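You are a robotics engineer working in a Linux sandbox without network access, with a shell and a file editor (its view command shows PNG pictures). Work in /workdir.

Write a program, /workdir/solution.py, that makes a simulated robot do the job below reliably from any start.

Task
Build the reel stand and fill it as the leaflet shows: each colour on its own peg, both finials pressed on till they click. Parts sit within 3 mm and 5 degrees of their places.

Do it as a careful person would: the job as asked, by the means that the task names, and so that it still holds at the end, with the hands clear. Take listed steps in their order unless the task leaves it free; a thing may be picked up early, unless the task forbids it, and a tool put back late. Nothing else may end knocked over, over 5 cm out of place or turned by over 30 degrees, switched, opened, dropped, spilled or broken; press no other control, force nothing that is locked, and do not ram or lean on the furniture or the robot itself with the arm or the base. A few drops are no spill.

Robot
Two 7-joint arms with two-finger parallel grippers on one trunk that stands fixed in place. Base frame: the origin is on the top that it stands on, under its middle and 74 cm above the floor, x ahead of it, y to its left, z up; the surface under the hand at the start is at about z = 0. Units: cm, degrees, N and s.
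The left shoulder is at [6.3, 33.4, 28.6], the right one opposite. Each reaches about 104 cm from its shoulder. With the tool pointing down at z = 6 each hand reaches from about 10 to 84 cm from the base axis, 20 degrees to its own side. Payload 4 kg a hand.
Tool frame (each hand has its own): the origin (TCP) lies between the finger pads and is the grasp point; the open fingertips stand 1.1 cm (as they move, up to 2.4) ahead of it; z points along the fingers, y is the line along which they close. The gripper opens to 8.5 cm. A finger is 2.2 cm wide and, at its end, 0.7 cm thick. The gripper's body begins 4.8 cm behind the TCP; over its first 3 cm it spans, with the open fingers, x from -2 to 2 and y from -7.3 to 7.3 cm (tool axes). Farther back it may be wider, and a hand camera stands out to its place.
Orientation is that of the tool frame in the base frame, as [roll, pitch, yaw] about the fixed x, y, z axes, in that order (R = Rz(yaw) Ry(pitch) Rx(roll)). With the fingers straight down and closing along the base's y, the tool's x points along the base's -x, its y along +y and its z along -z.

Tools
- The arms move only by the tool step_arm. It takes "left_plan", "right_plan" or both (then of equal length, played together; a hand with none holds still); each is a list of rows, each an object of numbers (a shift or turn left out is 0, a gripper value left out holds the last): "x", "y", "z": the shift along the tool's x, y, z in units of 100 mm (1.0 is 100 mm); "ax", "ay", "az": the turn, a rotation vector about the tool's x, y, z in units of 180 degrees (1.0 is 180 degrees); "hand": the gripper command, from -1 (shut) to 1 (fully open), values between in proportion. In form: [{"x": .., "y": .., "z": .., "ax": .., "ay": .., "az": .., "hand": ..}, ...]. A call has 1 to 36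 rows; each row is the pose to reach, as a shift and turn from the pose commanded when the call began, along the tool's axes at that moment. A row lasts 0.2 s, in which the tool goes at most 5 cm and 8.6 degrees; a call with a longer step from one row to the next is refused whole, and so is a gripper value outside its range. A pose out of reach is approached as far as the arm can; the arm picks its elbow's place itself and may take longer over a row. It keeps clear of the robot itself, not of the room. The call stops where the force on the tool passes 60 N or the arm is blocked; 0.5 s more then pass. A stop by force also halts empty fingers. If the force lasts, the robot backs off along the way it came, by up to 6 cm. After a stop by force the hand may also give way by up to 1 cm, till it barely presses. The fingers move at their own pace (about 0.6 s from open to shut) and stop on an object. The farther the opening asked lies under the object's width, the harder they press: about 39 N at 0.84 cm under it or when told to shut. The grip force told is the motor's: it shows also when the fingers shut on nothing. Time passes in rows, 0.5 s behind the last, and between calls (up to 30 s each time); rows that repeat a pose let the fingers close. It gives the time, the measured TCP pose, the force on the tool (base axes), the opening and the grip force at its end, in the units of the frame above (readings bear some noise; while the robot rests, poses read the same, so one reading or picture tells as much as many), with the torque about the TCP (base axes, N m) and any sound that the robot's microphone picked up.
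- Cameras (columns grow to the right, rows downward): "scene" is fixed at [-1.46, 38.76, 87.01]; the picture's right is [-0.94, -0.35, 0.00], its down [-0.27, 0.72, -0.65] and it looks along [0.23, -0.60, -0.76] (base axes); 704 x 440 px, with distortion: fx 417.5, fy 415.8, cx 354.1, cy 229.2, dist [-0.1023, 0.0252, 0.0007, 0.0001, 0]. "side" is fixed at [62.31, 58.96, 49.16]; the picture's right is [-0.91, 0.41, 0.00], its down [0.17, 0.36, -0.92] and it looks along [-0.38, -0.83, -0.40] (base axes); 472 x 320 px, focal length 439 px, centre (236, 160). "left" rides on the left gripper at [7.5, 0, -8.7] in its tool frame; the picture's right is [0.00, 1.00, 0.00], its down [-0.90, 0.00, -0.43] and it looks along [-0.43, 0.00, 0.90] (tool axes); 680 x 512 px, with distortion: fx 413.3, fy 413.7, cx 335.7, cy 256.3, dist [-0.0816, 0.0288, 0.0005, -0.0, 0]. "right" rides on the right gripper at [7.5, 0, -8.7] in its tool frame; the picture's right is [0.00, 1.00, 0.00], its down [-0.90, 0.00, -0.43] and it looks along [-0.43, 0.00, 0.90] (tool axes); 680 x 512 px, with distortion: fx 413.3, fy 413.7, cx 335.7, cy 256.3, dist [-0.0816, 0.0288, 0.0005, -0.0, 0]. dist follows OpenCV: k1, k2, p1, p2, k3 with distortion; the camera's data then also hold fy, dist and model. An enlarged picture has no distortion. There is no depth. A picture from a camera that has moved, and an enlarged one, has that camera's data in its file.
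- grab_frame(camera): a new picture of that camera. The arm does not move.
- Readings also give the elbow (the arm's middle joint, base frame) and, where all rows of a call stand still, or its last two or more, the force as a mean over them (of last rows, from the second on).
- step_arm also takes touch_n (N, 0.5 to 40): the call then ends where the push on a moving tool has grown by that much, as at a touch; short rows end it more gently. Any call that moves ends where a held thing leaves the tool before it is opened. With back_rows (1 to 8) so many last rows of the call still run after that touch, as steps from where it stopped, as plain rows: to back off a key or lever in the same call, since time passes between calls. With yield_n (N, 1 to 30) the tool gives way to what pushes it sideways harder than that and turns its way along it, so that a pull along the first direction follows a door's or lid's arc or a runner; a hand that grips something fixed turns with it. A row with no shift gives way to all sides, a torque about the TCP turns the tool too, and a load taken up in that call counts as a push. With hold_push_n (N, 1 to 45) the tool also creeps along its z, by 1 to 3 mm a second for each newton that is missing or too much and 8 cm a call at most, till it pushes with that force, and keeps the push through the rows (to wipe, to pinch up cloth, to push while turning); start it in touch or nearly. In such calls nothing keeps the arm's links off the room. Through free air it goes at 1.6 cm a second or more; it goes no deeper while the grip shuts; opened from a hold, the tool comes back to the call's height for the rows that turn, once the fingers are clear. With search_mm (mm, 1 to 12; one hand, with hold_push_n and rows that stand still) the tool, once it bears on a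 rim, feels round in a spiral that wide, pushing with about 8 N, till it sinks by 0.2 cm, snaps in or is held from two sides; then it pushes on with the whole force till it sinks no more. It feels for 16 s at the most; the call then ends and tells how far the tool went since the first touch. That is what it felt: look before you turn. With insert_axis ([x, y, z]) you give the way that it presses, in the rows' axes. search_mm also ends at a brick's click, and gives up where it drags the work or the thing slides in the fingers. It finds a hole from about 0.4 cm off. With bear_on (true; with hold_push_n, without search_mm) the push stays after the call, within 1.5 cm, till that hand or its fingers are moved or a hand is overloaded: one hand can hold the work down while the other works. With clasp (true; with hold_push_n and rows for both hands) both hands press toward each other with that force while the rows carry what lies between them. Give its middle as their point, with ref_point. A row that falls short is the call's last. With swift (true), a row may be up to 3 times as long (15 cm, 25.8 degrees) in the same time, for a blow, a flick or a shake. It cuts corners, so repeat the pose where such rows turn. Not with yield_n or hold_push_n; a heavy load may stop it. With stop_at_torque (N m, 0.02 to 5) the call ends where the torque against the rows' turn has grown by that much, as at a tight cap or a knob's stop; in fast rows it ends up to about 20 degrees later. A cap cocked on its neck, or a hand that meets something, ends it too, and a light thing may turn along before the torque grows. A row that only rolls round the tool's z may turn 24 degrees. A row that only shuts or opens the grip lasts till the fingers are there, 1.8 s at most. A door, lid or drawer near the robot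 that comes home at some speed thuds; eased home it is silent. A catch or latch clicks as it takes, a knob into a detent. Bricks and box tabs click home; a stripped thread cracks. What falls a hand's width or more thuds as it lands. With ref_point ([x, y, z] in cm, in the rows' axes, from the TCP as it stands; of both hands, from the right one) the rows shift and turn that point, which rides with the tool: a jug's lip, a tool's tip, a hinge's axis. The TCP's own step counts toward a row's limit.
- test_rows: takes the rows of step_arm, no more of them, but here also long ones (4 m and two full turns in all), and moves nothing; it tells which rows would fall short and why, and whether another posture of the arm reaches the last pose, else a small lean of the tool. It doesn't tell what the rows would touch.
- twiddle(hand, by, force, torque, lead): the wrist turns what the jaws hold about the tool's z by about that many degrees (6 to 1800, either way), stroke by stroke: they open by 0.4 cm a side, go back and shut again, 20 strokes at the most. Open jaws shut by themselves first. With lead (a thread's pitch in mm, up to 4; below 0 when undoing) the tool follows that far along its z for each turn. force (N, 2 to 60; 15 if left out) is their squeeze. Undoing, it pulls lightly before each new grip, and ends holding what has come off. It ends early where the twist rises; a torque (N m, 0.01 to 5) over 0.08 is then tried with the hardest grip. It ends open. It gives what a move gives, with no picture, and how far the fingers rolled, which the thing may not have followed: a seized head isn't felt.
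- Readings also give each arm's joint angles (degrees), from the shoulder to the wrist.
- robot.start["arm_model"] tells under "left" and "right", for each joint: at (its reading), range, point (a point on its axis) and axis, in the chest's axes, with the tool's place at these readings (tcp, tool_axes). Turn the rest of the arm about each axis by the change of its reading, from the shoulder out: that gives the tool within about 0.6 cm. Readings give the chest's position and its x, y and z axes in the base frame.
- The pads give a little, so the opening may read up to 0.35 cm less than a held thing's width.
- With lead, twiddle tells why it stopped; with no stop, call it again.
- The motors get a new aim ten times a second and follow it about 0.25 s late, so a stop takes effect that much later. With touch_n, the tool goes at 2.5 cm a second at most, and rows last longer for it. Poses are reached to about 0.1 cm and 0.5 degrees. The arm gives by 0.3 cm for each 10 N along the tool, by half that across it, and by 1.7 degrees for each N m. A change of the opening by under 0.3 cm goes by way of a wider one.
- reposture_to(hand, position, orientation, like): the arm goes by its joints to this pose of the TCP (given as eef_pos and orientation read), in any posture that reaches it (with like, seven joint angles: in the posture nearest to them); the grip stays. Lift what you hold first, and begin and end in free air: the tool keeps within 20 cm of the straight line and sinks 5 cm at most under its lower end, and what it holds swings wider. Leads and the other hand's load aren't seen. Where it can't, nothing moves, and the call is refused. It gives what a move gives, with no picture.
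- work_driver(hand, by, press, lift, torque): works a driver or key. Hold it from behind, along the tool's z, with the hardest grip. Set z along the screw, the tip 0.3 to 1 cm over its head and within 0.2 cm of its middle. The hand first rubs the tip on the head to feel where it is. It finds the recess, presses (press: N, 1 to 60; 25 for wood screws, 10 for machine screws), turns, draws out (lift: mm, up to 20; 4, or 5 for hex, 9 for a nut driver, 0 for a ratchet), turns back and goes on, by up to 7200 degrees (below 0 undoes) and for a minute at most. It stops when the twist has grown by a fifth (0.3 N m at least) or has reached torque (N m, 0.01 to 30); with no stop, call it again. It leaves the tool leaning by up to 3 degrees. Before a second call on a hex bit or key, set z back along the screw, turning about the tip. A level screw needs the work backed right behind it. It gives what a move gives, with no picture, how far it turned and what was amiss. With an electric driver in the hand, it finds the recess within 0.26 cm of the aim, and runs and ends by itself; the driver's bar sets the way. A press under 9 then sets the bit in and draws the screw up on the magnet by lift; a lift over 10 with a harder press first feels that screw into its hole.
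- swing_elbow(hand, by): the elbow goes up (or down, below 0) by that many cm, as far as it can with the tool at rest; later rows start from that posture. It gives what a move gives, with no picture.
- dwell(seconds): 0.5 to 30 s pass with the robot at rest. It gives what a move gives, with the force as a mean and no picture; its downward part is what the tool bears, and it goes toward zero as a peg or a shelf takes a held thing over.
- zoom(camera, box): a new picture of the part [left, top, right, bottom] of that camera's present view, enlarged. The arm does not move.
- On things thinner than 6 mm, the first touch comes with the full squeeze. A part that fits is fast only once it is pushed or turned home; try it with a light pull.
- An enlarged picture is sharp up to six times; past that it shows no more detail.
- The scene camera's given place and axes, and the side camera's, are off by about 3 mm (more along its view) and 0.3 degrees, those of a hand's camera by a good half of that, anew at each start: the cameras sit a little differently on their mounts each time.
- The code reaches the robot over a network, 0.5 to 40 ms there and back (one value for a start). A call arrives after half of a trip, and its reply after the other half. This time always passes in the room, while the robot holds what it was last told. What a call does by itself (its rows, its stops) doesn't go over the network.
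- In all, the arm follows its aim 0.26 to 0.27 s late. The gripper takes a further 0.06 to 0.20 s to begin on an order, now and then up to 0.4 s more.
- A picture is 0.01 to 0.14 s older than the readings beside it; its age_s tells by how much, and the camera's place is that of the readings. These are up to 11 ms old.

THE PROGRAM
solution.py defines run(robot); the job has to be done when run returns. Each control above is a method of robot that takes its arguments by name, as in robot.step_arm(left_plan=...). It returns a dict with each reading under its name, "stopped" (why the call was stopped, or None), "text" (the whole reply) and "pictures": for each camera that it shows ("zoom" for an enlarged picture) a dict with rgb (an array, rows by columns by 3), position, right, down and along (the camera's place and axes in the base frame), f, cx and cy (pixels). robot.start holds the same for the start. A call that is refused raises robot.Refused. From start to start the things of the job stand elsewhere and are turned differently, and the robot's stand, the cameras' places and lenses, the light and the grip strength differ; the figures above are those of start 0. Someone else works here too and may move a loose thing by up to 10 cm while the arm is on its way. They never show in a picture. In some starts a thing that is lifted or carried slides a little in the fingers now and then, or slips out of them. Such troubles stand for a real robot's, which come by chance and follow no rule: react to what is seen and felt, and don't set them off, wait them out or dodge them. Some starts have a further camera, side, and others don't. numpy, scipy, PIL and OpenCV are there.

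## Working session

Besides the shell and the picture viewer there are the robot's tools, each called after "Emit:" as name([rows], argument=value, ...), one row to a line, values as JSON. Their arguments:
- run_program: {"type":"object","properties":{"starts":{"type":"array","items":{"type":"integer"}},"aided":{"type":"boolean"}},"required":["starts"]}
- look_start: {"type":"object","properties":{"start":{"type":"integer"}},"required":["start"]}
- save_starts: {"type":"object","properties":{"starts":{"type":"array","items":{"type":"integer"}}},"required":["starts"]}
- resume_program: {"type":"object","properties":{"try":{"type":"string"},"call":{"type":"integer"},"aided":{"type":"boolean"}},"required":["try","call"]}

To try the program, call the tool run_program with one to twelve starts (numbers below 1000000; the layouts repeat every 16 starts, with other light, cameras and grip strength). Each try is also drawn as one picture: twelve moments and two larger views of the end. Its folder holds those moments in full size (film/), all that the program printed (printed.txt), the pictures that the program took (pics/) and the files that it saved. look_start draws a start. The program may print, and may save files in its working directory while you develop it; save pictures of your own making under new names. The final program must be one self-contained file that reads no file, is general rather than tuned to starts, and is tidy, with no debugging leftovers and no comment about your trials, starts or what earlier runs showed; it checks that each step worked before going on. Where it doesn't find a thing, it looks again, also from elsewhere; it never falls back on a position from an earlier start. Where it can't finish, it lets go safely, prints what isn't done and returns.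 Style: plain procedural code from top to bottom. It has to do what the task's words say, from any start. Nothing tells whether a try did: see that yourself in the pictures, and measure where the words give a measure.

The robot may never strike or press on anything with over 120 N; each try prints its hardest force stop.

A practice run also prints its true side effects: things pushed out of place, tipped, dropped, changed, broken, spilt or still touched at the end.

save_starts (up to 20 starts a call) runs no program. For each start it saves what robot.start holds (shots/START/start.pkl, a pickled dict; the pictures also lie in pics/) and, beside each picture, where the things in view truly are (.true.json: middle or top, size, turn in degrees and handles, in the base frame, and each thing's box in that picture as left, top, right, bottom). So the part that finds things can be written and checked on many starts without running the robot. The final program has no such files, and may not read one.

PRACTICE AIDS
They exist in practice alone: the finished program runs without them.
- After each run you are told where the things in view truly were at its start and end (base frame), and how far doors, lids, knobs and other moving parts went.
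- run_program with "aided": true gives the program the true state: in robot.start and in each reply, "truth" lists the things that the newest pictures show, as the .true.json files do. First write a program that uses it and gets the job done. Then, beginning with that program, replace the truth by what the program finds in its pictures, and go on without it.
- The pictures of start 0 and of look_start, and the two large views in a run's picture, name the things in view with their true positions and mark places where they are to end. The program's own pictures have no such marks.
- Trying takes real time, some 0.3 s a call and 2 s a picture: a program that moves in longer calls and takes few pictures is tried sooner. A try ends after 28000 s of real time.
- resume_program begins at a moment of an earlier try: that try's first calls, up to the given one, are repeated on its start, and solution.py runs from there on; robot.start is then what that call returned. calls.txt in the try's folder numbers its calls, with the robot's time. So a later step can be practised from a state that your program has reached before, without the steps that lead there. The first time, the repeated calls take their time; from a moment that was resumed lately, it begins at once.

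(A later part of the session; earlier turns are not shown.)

```bash
cd /workdir && cat src/70_handling* src/80_begin*
```

```text
# ------------------------------------------------------------------------------------------ taking and placing

# How far over its seat each part first meets what it goes onto, and how far off it a part may seem that is home.
ENTRIES = {"cheek": BASE_TOP - SLOT_FLOOR, "rail": PIN_LENGTH, "reel": PEG_TOP - RAIL_TOP, "bar": PIN_TOP - POST_TOP,
           "finial": PIN_TOP - POST_TOP - BAR_TOP}
LEEWAYS = {"cheek": 0.42, "rail": 0.4, "reel": 0.8, "bar": 0.7, "finial": 1.0}
# A cheek goes into its slot heel first: its height over the rim, its shift along the slot, and its tilt.
CHEEK_ENTRY = ((0.45, -0.25, -2), (-0.1, -0.25, -2), (-0.1, 0.1, -2), (-0.35, 0.06, 0))


def rise(robot, hand, height, pace=2.0, **options):
    return glide(robot, hand, shift(z=height) @ aimed_pose(hand), pace, **options)


def take(robot, thing, plan):
    """Looks at a part from close by, grips it and lifts it. False if the plan has to be made anew."""
    hand, width, arm = plan["hand"], plan["width"], ARMS[plan["hand"]]
    grasp = plan["take_twin"] @ plan["grasp"]
    planned = thing["pose"] @ grasp
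    clear_of_top = carry(thing["pose"], BALLS[thing["kind"]][:, :3])[:, 2].max() + 5 - planned[2, 3]
    if not go(robot, hand, [backed_off(planned, height) for height in (max(HOVER, clear_of_top), HOVER)], width + 2.4):
        thing["failed"].append(plan["key"])
        return False
    see_things([look(robot, hand)], [thing])
    pose = thing["pose"] @ grasp
    if (thing["state"] != "loose" or np.abs(carry(pose, HAND_BALLS[:, :3]) - carry(planned, HAND_BALLS[:, :3])).max() > 1
            or gaps_above(hand, [pose], width + 0.7, thing, thing["pose"])[0] < 0):
        return False
    above = backed_off(pose, gap_between(aimed_pose(hand), planned))
    follow(robot, hand, paced([aimed_pose(hand), above], 0.5) + [above], widest_opening(hand, pose, width, thing))
    if not glide(robot, hand, backed_off(pose, 0.3), 1.0, touch_n=5)["stopped"]:
        settle(robot, hand, pose)
        set_opening(robot, hand, 0)
        if -0.6 < arm["opening"] - width < 0.2:
            thing.update(clicked=False, in_hand=inverse(hand_pose(hand)) @ thing["pose"] @ plan["take_twin"])
            if learn_load(look(robot, hand), thing) or len(thing["failed"]) > 1:
                thing["state"], arm["holds"] = "held", thing
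                rise(robot, hand, 5)
                return True
        set_opening(robot, hand, max(arm["opening"], width) + 0.8)
    thing["failed"].append(plan["key"])
    glide(robot, hand, above)
    see_things([look(robot, hand)], [thing])
    return False


def release(robot, hand, width, state):
    """Lets the held part go where it stands, and lifts the hand off it."""
    arm = ARMS[hand]
    thing, arm["holds"] = arm["holds"], None
    thing.update(state=state, pose=hand_pose(hand) @ thing["in_hand"])
    set_opening(robot, hand, min(widest_opening(hand, hand_pose(hand), width, thing), width + 1.6))
    glide(robot, hand, backed_off(aimed_pose(hand), HOVER))


def set_down(robot, plan, spot):
    """Puts the held part on a free spot of the table. False if there is no way there."""
    hand, thing = plan["hand"], ARMS[plan["hand"]]["holds"]
    place = spot @ plan["give_twin"]
    if not go(robot, hand, [shift(z=5) @ place @ inverse(thing["in_hand"])]):
        return False
    see_load(look(robot, hand))
    settle(robot, hand, shift(z=4) @ place @ inverse(thing["in_hand"]))
    if not rise(robot, hand, -3.4, 1.0, touch_n=3)["stopped"]:
        rise(robot, hand, -1.4, 0.2, touch_n=3)
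    release(robot, hand, plan["width"], "loose")
    thing.update(pose=spot, failed=[])
    see_things([look(robot, hand)], [thing])
    return True


def put_away(robot, plan):
    """Puts the held part on the nearest free spot, or else on whatever is under it."""
    hand, thing = plan["hand"], ARMS[plan["hand"]]["holds"]
    for rest in RESTS[thing["kind"]]:
        for spot in free_spots(thing, rest, hand_pose(hand)[:3, 3], 60):
            merit, twin = best_hold(hand, spot, inverse(thing["in_hand"]), plan["width"] + 1.6, thing)
            if merit > 0.8 and set_down(robot, dict(plan, give_twin=twin), spot):
                return
    rise(robot, hand, -hand_pose(hand)[2, 3], 0.5, touch_n=3)
    release(robot, hand, plan["width"], "lost")


def seat_pose(step):
    """Where a step's part belongs, by where the parts that carry it were last seen."""
    places = [under["thing"]["pose"] @ inverse(under["seat"]) @ step["seat"] for under in step["on"]]
    left, right = carry(places[0], [-SLOT_X, 0, 0]), carry(places[-1], [SLOT_X, 0, 0])
    return shift(*(left + right) / 2) @ turn(z=bearing(*(right - left)[:2]))


def over_seat(step, plan, height, lean=np.eye(4)):
    """The tool's pose that holds the part this high over its seat, and off it by the lean."""
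    return (shift(z=height) @ seat_pose(step) @ lean @ plan["give_twin"]
            @ inverse(ARMS[plan["hand"]]["holds"]["in_hand"]))


def heights_left(step, plan):
    """How far the held part stands over its seat, where that is least and where it is most."""
    points = BALLS[step["kind"]][:, :3]
    held = hand_pose(plan["hand"]) @ ARMS[plan["hand"]]["holds"]["in_hand"]
    heights = (carry(held, points) - carry(seat_pose(step) @ plan["give_twin"], points))[:, 2]
    return heights.min(), heights.max()


def feel_for_hole(robot, hand):
    """Bears lightly straight down and feels around till the held part sinks."""
    pose = aimed_pose(hand)
    follow(robot, hand, [pose] * 8, hold_push_n=8, search_mm=3, insert_axis=(-pose[2, :3]).tolist())
    ARMS[hand]["aim"] = ARMS[hand]["reading"]


def lower_home(robot, step, plan, attempt):
    """Lowers the held part from just over its seat, harder where it sticks. True if it goes home."""
    hand, kind, entry = plan["hand"], step["kind"], ENTRIES[step["kind"]]
    thing, may_feel = ARMS[hand]["holds"], kind in ROUND or attempt > 1
    for height, along, tilt in CHEEK_ENTRY if kind == "cheek" else ((0.15, 0, 0), (-0.2, 0, 0)):
        lean = shift(y=along + 0.12 * (attempt % 3) * (along > 0)) @ turn(x=tilt)
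        settle(robot, hand, over_seat(step, plan, entry + height, lean))
    for force in (7, 14, 22, 30) if kind == "finial" else (4, 8, 14):
        rise(robot, hand, -heights_left(step, plan)[0] - 0.3 - force / 33, 0.25, touch_n=force)
        seen, (least, most) = see_load(look(robot, hand)), heights_left(step, plan)
        dbg("left", least, most, thing["clicked"])
        if thing["clicked"] if kind == "finial" else seen and most < 0.4:
            return True
        on_rim = least > entry - 0.45
        if not seen or most - least > 0.45 or on_rim and not may_feel:
            return False
        if on_rim:
            feel_for_hole(robot, hand)
            may_feel = False
    return most < 0.2


def insert(robot, step, plan):
    """Carries the held part over its seat and lowers it home. False if that fails."""
    hand, entry = plan["hand"], ENTRIES[step["kind"]]
    hover, carriers = entry + 3 if step["kind"] in ROUND else HOVER, [under["thing"] for under in step["on"]]
    for attempt in range(6):
        if not go(robot, hand, [over_seat(step, plan, hover)]):
            return False
        view = look(robot, hand)
        if not see_load(view):
            return False
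        if not see_stand(view, 0.5, carriers):
            view = look_over(robot, [hand], patch(*stand_pose()[:2, 3], 15), 130 * attempt)
            if view is not None:
                see_stand(view)
        elif gap_between(hand_pose(hand), over_seat(step, plan, hover)) < 0.8:
            glide(robot, hand, over_seat(step, plan, entry + 1.2), 1.5)
            settle(robot, hand, over_seat(step, plan, entry + 0.7))
            view = look(robot, hand)
            if (see_load(view) and see_stand(view, 0.06, carriers)
                    and gap_between(hand_pose(hand), over_seat(step, plan, entry + 0.7)) < 0.8
                    and lower_home(robot, step, plan, attempt)):
                return True
            rise(robot, hand, hover - heights_left(step, plan)[0], 1.0)
    return False


def seated(views, step):
    """Whether the views show the step's part home on its seat."""
    thing, kind, pose = step["thing"], step["kind"], seat_pose(step)
    spread = (0.04, 0.04, 0.5, 2 * (kind == "cheek"), 2 * (kind in ("rail", "bar")), 0)
    motion, doubt, share, count = fit_parts(views, [(kind, pose)], bodies([thing]), pose, spread, (0.5, 0.25, 0.1))
    points = carry(pose, BALLS[kind][:, :3])
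    proud = (carry(motion, points) - points)[:, 2].max()
    dbg("seated", step["name"], (motion @ pose - pose)[:3, 3], turn_of(motion), float(proud), doubt[2:5], float(share), count)
    return share > 0.45 and proud < LEEWAYS[kind]
# ------------------------------------------------------------------------------------------ the job


def begin(reply):
    """Sets up what is known before the first move."""
    THINGS[:] = [{"kind": kind, "state": "lost", "pose": shift(30), "tint": None, "failed": [], "searches": 0,
                  "clicked": False} for kind, count in COUNTS.items() for _ in range(count)]
    for hand in SIDES:
        ARMS[hand] = {"bias": np.zeros(3), "offset": np.zeros(3), "mount": np.eye(4), "holds": None, "parked": False}
    note(reply)
    for arm in ARMS.values():
        arm["aim"] = arm["reading"]
    WORLD.update(walls=[], bounds=[], left_end=150, unknown=[(np.eye(4), np.array([box(15, 80, -150, 150, -50, 29)]))],
                 first={hand: make_view(hand, reply["pictures"][hand]) for hand in SIDES})


def leaflet_steps():
    """The leaflet's steps in their order, each with its seat in the stand's frame and the steps that it rests on."""
    def step(name, kind, seat, on):
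        return {"name": name, "kind": kind, "seat": seat, "on": on, "thing": None, "moves": 0}

    base = dict(step("base", "base", np.eye(4), []), thing=THINGS[0])
    cheeks = [step(f"{side} cheek", "cheek", shift(-sign * SLOT_X, 0, SLOT_FLOOR), [base]) for side, sign in SIDES.items()]
    rails = [step(f"{row} rail", "rail", shift(0, y, SLOT_FLOOR + z), cheeks)
             for row, (y, z) in zip(("top", "middle", "bottom"), STEPS)]
    reels = [step(f"{colour} reel", "reel", rails[i // 4]["seat"] @ shift(PEGS_X[i % 4], 0, RAIL_TOP), [rails[i // 4]])
             for i, colour in enumerate(TINTS)]
    bar = step("top bar", "bar", shift(0, POST_Y, SLOT_FLOOR + POST_TOP), cheeks)
    finials = [step(f"{side} finial", "finial", cheek["seat"] @ shift(0, POST_Y, POST_TOP + BAR_TOP), [cheek])
               for side, cheek in zip(SIDES, cheeks)]
    return cheeks + rails[::-1] + reels + [bar] + finials


def candidates(step):
    """The loose parts that can serve for a step; those that have fallen go before the others."""
    things = things_of(step["kind"], "loose")
    if step["kind"] == "reel":
        reels = [reel for reel in things_of("reel") if reel["tint"] is not None]
        costs = np.array([[((reel["tint"] - tint) ** 2).sum() for reel in reels] for tint in TINTS.values()])
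        things = [reels[j] for i, j in zip(*linear_sum_assignment(costs))
                  if step["name"].startswith(list(TINTS)[i]) and reels[j]["state"] == "loose"]
    return [thing for thing in things if not upright(thing["pose"])] or things


def choose(step, goal):
    """The part that is best taken to this goal, and the plan for it (None if it needs a new grip on the way)."""
    plans = [(thing, plan_move(thing, thing["pose"], goal, {}) if upright(thing["pose"]) else None)
             for thing in candidates(step)]
    return max(plans, key=lambda pair: -99 if pair[1] is None else pair[1]["merit"], default=(None, None))


def choose_front(steps):
    """The base is the same both ways round: its front is the side toward the robot, unless that cramps the arms."""
    options = []
    for pose in (stand_pose(), stand_pose() @ turn(z=180)):
        before = [dict(thing) for thing in THINGS]
        merit = 2 * pose[0, 1]
        for step in steps:
            thing, plan = choose(step, pose @ step["seat"])
            merit += -3 if plan is None else plan["merit"]
            if thing is not None:
                thing.update(state="placed", pose=pose @ step["seat"])
        for thing, saved in zip(THINGS, before):
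            thing.update(saved)
        options.append((merit, pose))
    THINGS[0].update(state="placed", pose=max(options, key=lambda option: option[0])[1])


def neighbours(thing):
    """The loose parts that lie close to this one, the closest first."""
    balls = carried_balls(thing["pose"], BALLS[thing["kind"]])
    gaps = [((distance_to(other["pose"], SOLIDS[other["kind"]], balls[:, :3]) - balls[:, 3]).min(), other)
            for other in THINGS[2:] if other["state"] == "loose" and other is not thing]
    return [other for gap, other in sorted(gaps, key=lambda pair: pair[0]) if gap < 2.8]


def rearrange(robot, thing, goal):
    """Puts a part where it can be gripped better, or else moves away one that hems it in. False if neither can be done."""
    for one in [thing] + neighbours(thing):
        spot, plan = plan_stopover(one, goal if one is thing else one["pose"])
        if plan is not None:
            dbg("STEP", "shift", one["kind"], plan["hand"], plan["key"], one["pose"][:3, 3], one["pose"][2, :3], spot[:3, 3], spot[2, :3])
            if take(robot, one, plan) and not set_down(robot, plan, spot):
                put_away(robot, plan)
            return True
    tried, thing["failed"] = thing["failed"], []
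    return bool(tried)


def advance(robot, step):
    """Makes the next move toward having a step's part on its seat. False if there is none to make."""
    for thing in THINGS[2:]:
        if thing["state"] == "lost" and thing["searches"] < (1 if candidates(step) else 2):
            thing["searches"] += 1
            search(robot, [thing], thing["pose"][:3, 3] + 2 * (thing["searches"] - 1), [])
            return True
    seat, kind = seat_pose(step), step["kind"]
    for thing in candidates(step):
        if misfit(kind, thing["pose"], seat) < LEEWAYS[kind] and (thing["clicked"] or kind != "finial"):
            dbg("home", step["name"], float(misfit(kind, thing["pose"], seat)))
            step["thing"] = thing
            thing.update(state="placed", pose=seat)
            return True
    thing, plan = choose(step, seat)
    if plan is None:
        return thing is not None and rearrange(robot, thing, seat)
    dbg("STEP", step["name"], plan["hand"], plan["key"], thing["pose"][:2, 3], None)
    if not take(robot, thing, plan):
        return True
    if not insert(robot, step, plan):
        put_away(robot, plan)
        thing["failed"].append(plan["key"])
        return True
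    release(robot, plan["hand"], plan["width"], "placed")
    step["thing"] = thing
    thing.update(pose=seat_pose(step), clicked=True)
    view = look(robot, plan["hand"])
    if not (see_stand(view) and seated([view], step)):
        thing["state"] = "lost"
    return True


def check_all(robot):
    """Looks at the finished stand from three sides for parts that have left their seats since they were put there."""
    views = []
    for heading in (90, -30, -150):
        view = look_over(robot, ARMS, patch(*stand_pose()[:2, 3], 9, 15), heading, None, views)
        if view is not None and see_stand(view):
            views.append(view)
    if len(views) > 1:
        see_things(views, [], stand_pose()[:3, 3])


def undone(steps):
    """The steps whose parts aren't on their seats, or no longer are."""
    for step in steps:
        if step["thing"] is not None and step["thing"]["state"] != "placed":
            step["thing"] = None
    return [step for step in steps if step["thing"] is None]


def build(robot, steps):
    """Works on the first step that isn't done, till there is none or it gets no further."""
    while undone(steps):
        step = undone(steps)[0]
        step["moves"] += 1
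        try:
            if step["moves"] > 25 or not advance(robot, step):
                return
        except Slipped as slip:
            hand = slip.args[0]
            print(f"A part slipped out of the {hand} hand at the step: {step['name']}.")
            set_opening(robot, hand, 2.0)
            glide(robot, hand, backed_off(aimed_pose(hand), 12), 1.5)


def run(robot):
    begin(robot.start)
    steps = leaflet_steps()
    if survey(robot):
        choose_front(steps)
        build(robot, steps)
    if not undone(steps):
        check_all(robot)
        build(robot, steps)
    for hand in ARMS:
        park(robot, hand)
    left = ", ".join(step["name"] for step in undone(steps))
    print(f"Not done: {left}." if left else "The reel stand is built and filled.")
```

```bash
cd /workdir && cat src/30_pictures* src/50_survey*
```

```text
# ------------------------------------------------------------------------------------------ pictures


def make_view(hand, picture):
    told = shift(*picture["position"])
    told[:3, :3] = Rotation.from_matrix(np.c_[picture["right"], picture["down"], picture["along"]]).as_matrix()
    view = {"hand": hand, "rgb": np.ascontiguousarray(picture["rgb"], np.uint8), "told": told,
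            "focal": np.array([picture["f"], picture.get("fy", picture["f"])]),
            "middle": np.array([picture["cx"], picture["cy"]]), "dist": np.array(picture.get("dist", np.zeros(5)), float),
            "opening": ARMS[hand]["opening"], "other_arm": arm_balls(OTHER[hand])}
    return calibrated(view)


def calibrated(view):
    arm = ARMS[view["hand"]]
    view["camera"] = shift(*arm["offset"]) @ view["told"] @ arm["mount"]
    view["tool"] = shift(*arm["offset"]) @ view["told"] @ inverse(MOUNT)
    view["edges"] = None
    return view


def look(robot, hand):
    """A picture of this hand's camera, once the arm is at rest."""
    note(robot.dwell(seconds=0.5))
    view = make_view(hand, robot.grab_frame(camera=hand)["pictures"][hand])
    ARMS[hand]["bias"] = ARMS[hand]["reading"][:3, 3] - view["tool"][:3, 3]
    return view


def to_pixels(view, points):
    """Pixels of points given in the camera's frame."""
    depth = np.maximum(points[..., 2], 0.01)
    x, y = np.clip(points[..., 0] / depth, -3, 3), np.clip(points[..., 1] / depth, -3, 3)
    k1, k2, p1, p2, k3 = view["dist"]
    square = np.minimum(x * x + y * y, 1.6)
    gain = 1 + square * (k1 + square * (k2 + square * k3))
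    return np.stack([x * gain + 2 * p1 * x * y + p2 * (square + 2 * x * x),
                     y * gain + p1 * (square + 2 * y * y) + 2 * p2 * x * y], -1) * view["focal"] + view["middle"]


def project(view, points):
    return to_pixels(view, carry(inverse(view["camera"]), points))


def rays_through(view, pixels):
    lens = np.array([[view["focal"][0], 0, view["middle"][0]], [0, view["focal"][1], view["middle"][1]], [0, 0, 1]])
    flat = cv2.undistortPoints(np.vstack([pixels, [0, 0]]).astype(float)[:, None], lens, view["dist"])[:-1, 0]
    return np.c_[flat, np.ones(len(flat))] @ view["camera"][:3, :3].T


def in_picture(view, pixels, border=4):
    height, width = view["rgb"].shape[:2]
    return (pixels >= border).all(-1) & (pixels < np.array([width, height]) - 1 - border).all(-1)


def sample(image, pixels, method=cv2.INTER_LINEAR):
    grid = pixels.reshape(-1, pixels.shape[-2], 2).astype(np.float32)
    values = cv2.remap(image, grid, None, method, borderMode=cv2.BORDER_REPLICATE)
    return values.reshape(pixels.shape[:-1] + image.shape[2:]).astype(np.float32)


def behind_solids(eye, points, pose, solids, margin):
    """Which points these solids, grown by the margin, hide from the eye."""
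    back = inverse(pose)
    start = carry(back, points)
    ray = carry(back, eye) - start
    ray = np.where(np.abs(ray) < 1e-9, 1e-9, ray)
    hidden = np.zeros(len(points), bool)
    for solid in solids:
        offset, half = start - solid[:3], solid[3:6] + margin
        bounds = np.stack([(-half - offset) / ray, (half - offset) / ray])
        enter, leave = bounds.min(0).max(1), bounds.max(0).min(1)
        if solid[6]:
            a, b = (ray[:, :2] ** 2).sum(1), (ray[:, :2] * offset[:, :2]).sum(1)
            root = np.sqrt(np.maximum(b * b - a * ((offset[:, :2] ** 2).sum(1) - half[0] ** 2), 0))
            enter, leave = np.maximum(enter, (-b - root) / a), np.minimum(leave, (-b + root) / a)
        hidden |= np.maximum(enter, 0) < np.minimum(leave, 1)
    return hidden


def behind_balls(eye, points, balls):
    ray, middles = points - eye, balls[:, :3] - eye
    along, square = ray @ middles.T, (ray ** 2).sum(1)[:, None]
    share = np.clip(along / square, 0, 1)
    return ((middles ** 2).sum(1) - 2 * share * along + share ** 2 * square < balls[:, 3] ** 2).any(1)


def unhidden(eye, points, others, margin):
    """Which points none of these bodies hides from the eye."""
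    shown = np.ones(len(points), bool)
    rays = unit(points - eye)
    for pose, solids in others:
        middles = carry(pose, solids[:, :3]) - eye
        middle = middles.mean(0)
        size = (np.linalg.norm(middles - middle, axis=1) + np.linalg.norm(solids[:, 3:6] + margin, axis=1)).max()
        near = shown & (middle @ middle - (rays @ middle) ** 2 < size ** 2)
        if near.any():
            shown[near] = ~behind_solids(eye, points[near], pose, solids, margin)
    return shown


def in_sight(view, points, others, margin=0.04):
    """Which points lie in the picture and behind neither the robot nor the other bodies."""
    eye = view["camera"][:3, 3]
    fingers = carried_balls(view["tool"], finger_balls(view["opening"]) + [0, 0, 0, 0.13])
    shown = in_picture(view, project(view, points))
    shown[shown] = unhidden(eye, points[shown], others, margin) & unhidden(eye, points[shown], [(np.eye(4), TRUNK)], -0.5)
    shown[shown] = ~behind_balls(eye, points[shown], np.vstack([fingers, view["other_arm"]]))
    return shown


# ------------------------------------------------------------------------------------------ fitting edges


def edge_points(edges, pose):
    """Points and directions of edge samples in a camera's frame, given the part's pose in that frame."""
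    points, directions = carry(pose, edges[:, :3]), edges[:, 3:6] @ pose[:3, :3].T
    return points + edges[:, 6:7] * unit(np.cross(points, directions)), directions


def facing(edges, eye):
    """The edge samples for this eye, given in the part's frame.

    Rounded outlines face it and are flatter on top; the marks on a face that it sees edge-on are left out.
    """
    below = (edges[:, 6] != 0) & (edges[:, 5] == 0) & (edges[:, 2] > eye[2])
    edges = np.where(below[:, None], edges * [1, 1, 1, -1, -1, -1, 1, 1], edges)
    edges[:, 6] *= 1 - 0.28 * np.maximum(unit(np.cross(edges[:, :3] - eye, edges[:, 3:6]))[:, 2] - 0.5, 0)
    marks = (edges[:, 6] == 0) & (edges[:, 7] != 0) & (np.hypot(edges[:, 0], edges[:, 1]) < 1.36)
    return edges[~marks | (np.abs(unit(edges[:, :3] - eye)[:, 2]) > 0.35)]


def shown_edges(view, kind, pose, others):
    """The edge samples of a part that this view should show."""
    eye = view["camera"][:3, 3]
    edges = facing(EDGES[kind], carry(inverse(pose), eye))
    points, directions = edge_points(edges, inverse(view["camera"]) @ pose)
    sideways = np.abs((unit(points) * directions).sum(1)) < 0.975
    points = carry(view["camera"], points)
    if gap_between(view["tool"], pose) < 6:  # In the hand's shadow a light rim may be darker than what is behind it.
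        edges[edges[:, 6] != 0, 7] = 0
    return edges[sideways & in_sight(view, points, others) & unhidden(eye, points, [(pose, SOLIDS[kind])], -0.02)]


def find_edges(view, edges, pose, reach):
    """For each sample the picture's edge within reach (pixels): its pixel, its normal and its strength."""
    points, directions = edge_points(edges, pose)
    pixels = to_pixels(view, points)
    along = unit(to_pixels(view, points + 0.01 * directions) - pixels)
    normals = np.c_[along[:, 1], -along[:, 0]]
    steps = np.arange(-np.ceil(reach) - 1.5, np.ceil(reach) + 1.6, 0.5)
    grid = pixels[:, None] + steps[None, :, None] * normals[:, None]
    profile = sum(sample(view["rgb"], grid + side * along[:, None], cv2.INTER_CUBIC)
                  for side in (-1.5, -0.5, 0.5, 1.5)) / 4 + 10
    # An edge lies where the light itself changes fastest; its strength is judged as the eye would.
    slope, contrast = (profile[:, 3:] ** power - profile[:, :-3] ** power for power in (2.2, 0.5))
    slope, steps = np.linalg.norm(slope, axis=2) * (edges[:, 7:8] * slope.sum(2) >= 0), steps[4:-1] - 0.75
    before, peak, after = slope[:, :-2], slope[:, 1:-1], slope[:, 2:]
    strength = np.linalg.norm(contrast[:, 1:-1], axis=2) * (peak >= before) * (peak > after)
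    rows, best = np.arange(len(edges)), (np.minimum(strength, 2.5) / (1 + (steps / reach) ** 2)).argmax(1)
    before, peak, after = before[rows, best], peak[rows, best], after[rows, best]
    offsets = steps[best] + 0.25 * np.clip((after - before) / (2 * peak - before - after + 1e-6), -1, 1)
    return pixels + offsets[:, None] * normals, normals, strength[rows, best]


def misses_of(view, edges, pose, pixels, normals):
    """How far the samples lie from these pixels, along these normals."""
    return ((to_pixels(view, edge_points(edges, pose)[0]) - pixels) * normals).sum(1)


def fit_edges(sightings, spread, reaches):
    """Finds the numbers (near zero, by spread) that lay edges best on pictures.

    A sighting is (view, edges, function from the numbers to the edges' pose in the camera's frame); reaches
    are the distances in cm over which edges are sought, round by round. Gives the numbers, their
    uncertainty, the share of the samples that lie on an edge, and the count of samples.
    """
    sightings = [sighting for sighting in sightings if len(sighting[1])]
    spread = np.array(spread, float)
    free = np.flatnonzero(spread)
    numbers, doubt = np.zeros(len(spread)), spread.copy()
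    if not sightings:
        return numbers, doubt, 0.0, 0
    scales = [view["focal"][0] / np.median(carry(place(numbers), edges[:, :3])[:, 2]) for view, edges, place in sightings]
    for reach in reaches:
        found = [find_edges(view, edges, place(numbers), max(2.0, reach * scale))
                 for (view, edges, place), scale in zip(sightings, scales)]

        def misses(values):
            return np.concatenate([misses_of(view, edges, place(values), pixels, normals)
                                   for (view, edges, place), (pixels, normals, _) in zip(sightings, found)])

        trust = np.clip((np.concatenate([strength for _, _, strength in found]) - 0.2) / 0.6, 0, 1)
        scale = np.concatenate([np.full(len(edges), s) for (_, edges, _), s in zip(sightings, scales)])
        miss = misses(numbers)
        slopes = np.stack([(misses(numbers + 1e-3 * np.eye(len(spread))[i]) - miss) / 1e-3 for i in free], 1)
        noise, change = np.maximum(0.6, 0.02 * scale), np.zeros(len(free))
        for narrowing in (1, 0.5, 0.3, 0.2, 0.2):
            width = np.maximum(noise, narrowing * reach * scale)
            weights = trust / (1 + ((miss + slopes @ change) / width) ** 2) ** 1.5 / noise ** 2
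            normal = slopes.T @ (slopes * weights[:, None]) + np.diag(spread[free] ** -2.0)
            change = -np.linalg.solve(normal, slopes.T @ (weights * miss) + numbers[free] / spread[free] ** 2)
        numbers[free] += change
    doubt[free] = np.sqrt(np.diag(np.linalg.inv(normal)))
    hits = trust * (np.abs(misses(numbers)) < np.maximum(1.0, 0.06 * scale))
    needed = np.concatenate([np.abs(edges[:, 7]) != 0.5 for _, edges, _ in sightings])
    return numbers, doubt, hits.sum() / max(np.maximum(needed, hits).sum(), 1), len(hits)


def nudged(pose, numbers, pivot):
    """The pose shifted and turned along the axes of the pivot frame."""
    return pivot @ shift(*numbers[:3]) @ turn(*numbers[3:6]) @ inverse(pivot) @ pose


def fit_parts(views, parts, others, pivot, spread, reaches):
    """Fits parts (kind, pose) that move as one. Gives their motion, and the rest as fit_edges does."""
    motion = np.eye(4)
    for rounds in (reaches, reaches[-2:]):
        sightings = []
        for view in views:
            back = inverse(view["camera"])
            for kind, pose in parts:
                mates = [(motion @ place, SOLIDS[mate]) for mate, place in parts if place is not pose]
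                sightings.append((view, shown_edges(view, kind, motion @ pose, others + mates),
                                  lambda numbers, back=back, pose=motion @ pose, pivot=motion @ pivot:
                                  back @ nudged(pose, numbers, pivot)))
        numbers, doubt, share, count = fit_edges(sightings, spread, rounds)
        motion = nudged(motion, numbers, motion @ pivot)
    return motion, doubt, share, count

# ------------------------------------------------------------------------------------------ looking around

LOOKOUT_HEIGHT = 38.0


def stand_pose():
    return THINGS[0]["pose"]


def park(robot, hand, needed=np.array([[0, 0, -99, 0]])):
    """Takes this arm up and away from the stand, and out of the room (balls) that the other arm needs."""
    def margin(pose):
        balls = arm_balls(hand, pose)
        return min((cdist(balls[:, :3], needed[:, :3]) - balls[:, 3:] - needed[:, 3]).min(), 8)

    arm = ARMS[hand]
    if arm["parked"] and margin(None) > 4:
        return
    poses = np.array([tool_pose(carry(shift(*shoulder(hand)[:2]) @ turn(z=swing), [out, 0, 43]), swing + spin)
                      for out in (30, 19, 41, 52) for swing in SIDES[hand] * np.arange(-30, 81, 10) for spin in (0, 90, -90)])
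    poses = poses[(joint_room(hand, poses) > 0) & (clearance(hand, poses, arm["opening"], load_balls(hand)) > 3)]
    margins = np.array([margin(pose) for pose in poses])
    merits = (np.linalg.norm(poses[:, :2, 3] - [45, stand_pose()[1, 3]], axis=1) + SIDES[hand] * poses[:, 1, 3]
              - 3 * np.abs(np.linalg.norm(poses[:, :2, 3] - shoulder(hand)[:2], axis=1) - 30) + 30 * margins)
    better = margins > (margin(None) + 1 if arm["parked"] else -99)
    arm["parked"] = travel(robot, hand, poses[better][np.argsort(-merits[better], kind="stable")][:9]) or arm["parked"]


def go(robot, hand, goals, opening=None):
    """Travels to one of the goals, once the other arm has made way."""
    way = np.concatenate(way_by(hand, *polar_ends(hand, goals[0]), 12, 0, -2))
    park(robot, OTHER[hand], np.vstack([arm_balls(hand, pose) for pose in way[::-2]]))
    ARMS[hand]["parked"] = False
    return travel(robot, hand, goals, opening)


def lookouts(hand, points, weights, heading, earlier):
    """Poses high over the table from which this hand's camera sees these points, each with its merit."""
    middle, foot = np.average(points, 0, weights), shoulder(hand)[:2]
    poses, merits = [], []
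    for spin in range(-180, 180, 30):
        for pitch in (10, -5, 25):
            pose = tool_pose((0, 0, LOOKOUT_HEIGHT), heading + spin, pitch)
            camera = pose @ MOUNT
            spot = (middle - on_level(camera[:3, 3], camera[:3, :3] @ [0, -0.15, 1], 0))[:2] - foot
            pose[:2, 3] = foot + unit(spot) * np.clip(np.linalg.norm(spot), 28, 58)
            poses.append(pose)
            apart = min([gap_between(pose @ MOUNT, view["camera"]) for view in earlier] + [20])
            merits.append(apart / 40 - abs(spin) / 400 - abs(pitch - 10) / 200)
    poses = np.array(poses)
    free = (joint_room(hand, poses) > 3) & (poses[:, 0, 3] < 55)
    free[free] = clearance(hand, poses[free], ARMS[hand]["opening"], load_balls(hand), [OTHER[hand]]) > 3
    rated = []
    for pose, merit in zip(poses[free], np.array(merits)[free]):
        view = dict(WORLD["first"][hand], camera=pose @ MOUNT, tool=pose, other_arm=np.zeros((0, 4)))
        rated.append((merit + np.average(well_seen(view, points), weights=weights), hand, pose))
    return rated


def well_seen(view, points):
    return in_sight(view, points, bodies() + WORLD["walls"]) & (unit(points - view["camera"][:3, 3])[:, 2] < -0.72)


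def look_over(robot, hands, points, heading, weights=None, earlier=()):
    """A view of these points from above, apart from earlier ones, with the camera toward about this heading.

    None if there is no way.
    """
    rated = sorted((lookout for hand in hands for lookout in lookouts(hand, points, weights, heading, earlier)),
                   key=lambda lookout: -lookout[0])
    for hand in dict.fromkeys(hand for _, hand, _ in rated):
        poses = [pose for _, owner, pose in rated if owner == hand]
        if go(robot, hand, poses[:6], FULL_OPENING if ARMS[hand]["holds"] is None else None):
            return look(robot, hand)
    return None


def patch(x, y, half, z=3.0):
    """Points on a square, a little above the table."""
    steps = np.arange(-half, half + 0.1, 3)
    return np.array([[x + i, y + j, z] for i in steps for j in steps])


def search(robot, things, near, views):
    """Looks for these lost things patch by patch, first where the views haven't shown the table near this point.

    Once the work has begun, a thing may have fallen and upset others: then all of a patch is checked from three sides.
    """
    table = patch(near[0], near[1], 72)
    table = table[(table[:, 0] > -6) & (table[:, 0] < 72)]
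    for pose, solids in WORLD["walls"] + [(np.eye(4), TRUNK)] + bodies():
        table = table[distance_to(pose, solids, table) > 0.5]
    begun, kinds = THINGS[0]["state"] == "placed", dict.fromkeys(thing["kind"] for thing in things)
    weights = np.exp(-np.linalg.norm(table[:, :2] - near[:2], axis=1) / 14)
    for view in views:
        weights[well_seen(view, table)] *= 0.05
    for count in range(6):
        close = np.linalg.norm(table[::7, None] - table, axis=2) < 16
        chosen, fresh = close[(close @ weights).argmax()], []
        for heading in (90, -30, -150):
            if all(thing["state"] != "lost" for thing in things):
                return
            view = look_over(robot, ARMS, table[chosen], heading + 40 * count, weights[chosen], fresh)
            if view is not None:
                fresh.append(view)
                views.append(view)
                for some in () if begun else ([view], views):
                    claim(some, kinds)
        if begun and fresh:
            see_stand(min(fresh, key=lambda view: gap_between(view["camera"], stand_pose())))
            see_things(fresh, THINGS[2:], np.average(table[chosen], 0, weights[chosen]))
        weights[chosen] *= 0.4
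        for view in fresh:
            weights[well_seen(view, table)] *= 0.5


def survey(robot):
    """Finds the parts, the leaflet and the walls, and calibrates the cameras. False if there is no base."""
    views = list(WORLD["first"].values())
    for view in views:
        ARMS[view["hand"]]["mount"] = shift(*camera_slide(view))
        calibrated(view)
    find_walls(views)
    for hand, arm in ARMS.items():
        for _ in range(int(np.abs(postures(hand, arm["aim"][None])[0][0] - arm["joints"]).max() // 15) + 1):
            settle(robot, hand, aimed_pose(hand), 15)
    search(robot, THINGS[:1], stand_pose()[:3, 3], views)
    if THINGS[0]["state"] == "lost":
        return False
    x, y = stand_pose()[:2, 3]
    WORLD["left_end"] = y + 38
    for hand, ahead, aside, heading in (("left", 5, 12, 0), ("left", 5, 8, 90), ("left", 5, 32, 90), ("left", 0, 12, -90),
                                        ("right", 8, -10, 90), ("right", 8, -36, 90), ("right", 12, -20, 0),
                                        ("right", 5, -12, -100)):
        view = look_over(robot, [hand], patch(x + ahead, y + aside, 12, 8), heading)
        if view is not None:
            views.append(view)
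            find_walls(views)
    calibrate(views, THINGS[:1])
    WORLD["walls"] = []
    claim(views, ["leaflet", "cheek", "rail"])
    calibrate(views, THINGS[:1] + [thing for thing in THINGS[2:] if thing["state"] == "loose"])
    claim(views)
    find_walls(views)
    search(robot, THINGS, stand_pose()[:3, 3], views)
    left_end = WORLD["left_end"] = max(carry(pose, solids[:, :3])[:, 1].max() for pose, solids in bodies())
    WORLD["unknown"] = [(np.eye(4), np.array([box(-20, 80, left_end + 18, left_end + 90, 0, 34)])),
                        (np.eye(4), np.array([box(53, 80, left_end + 5, left_end + 20, 0, 27)]))]
    return True
```

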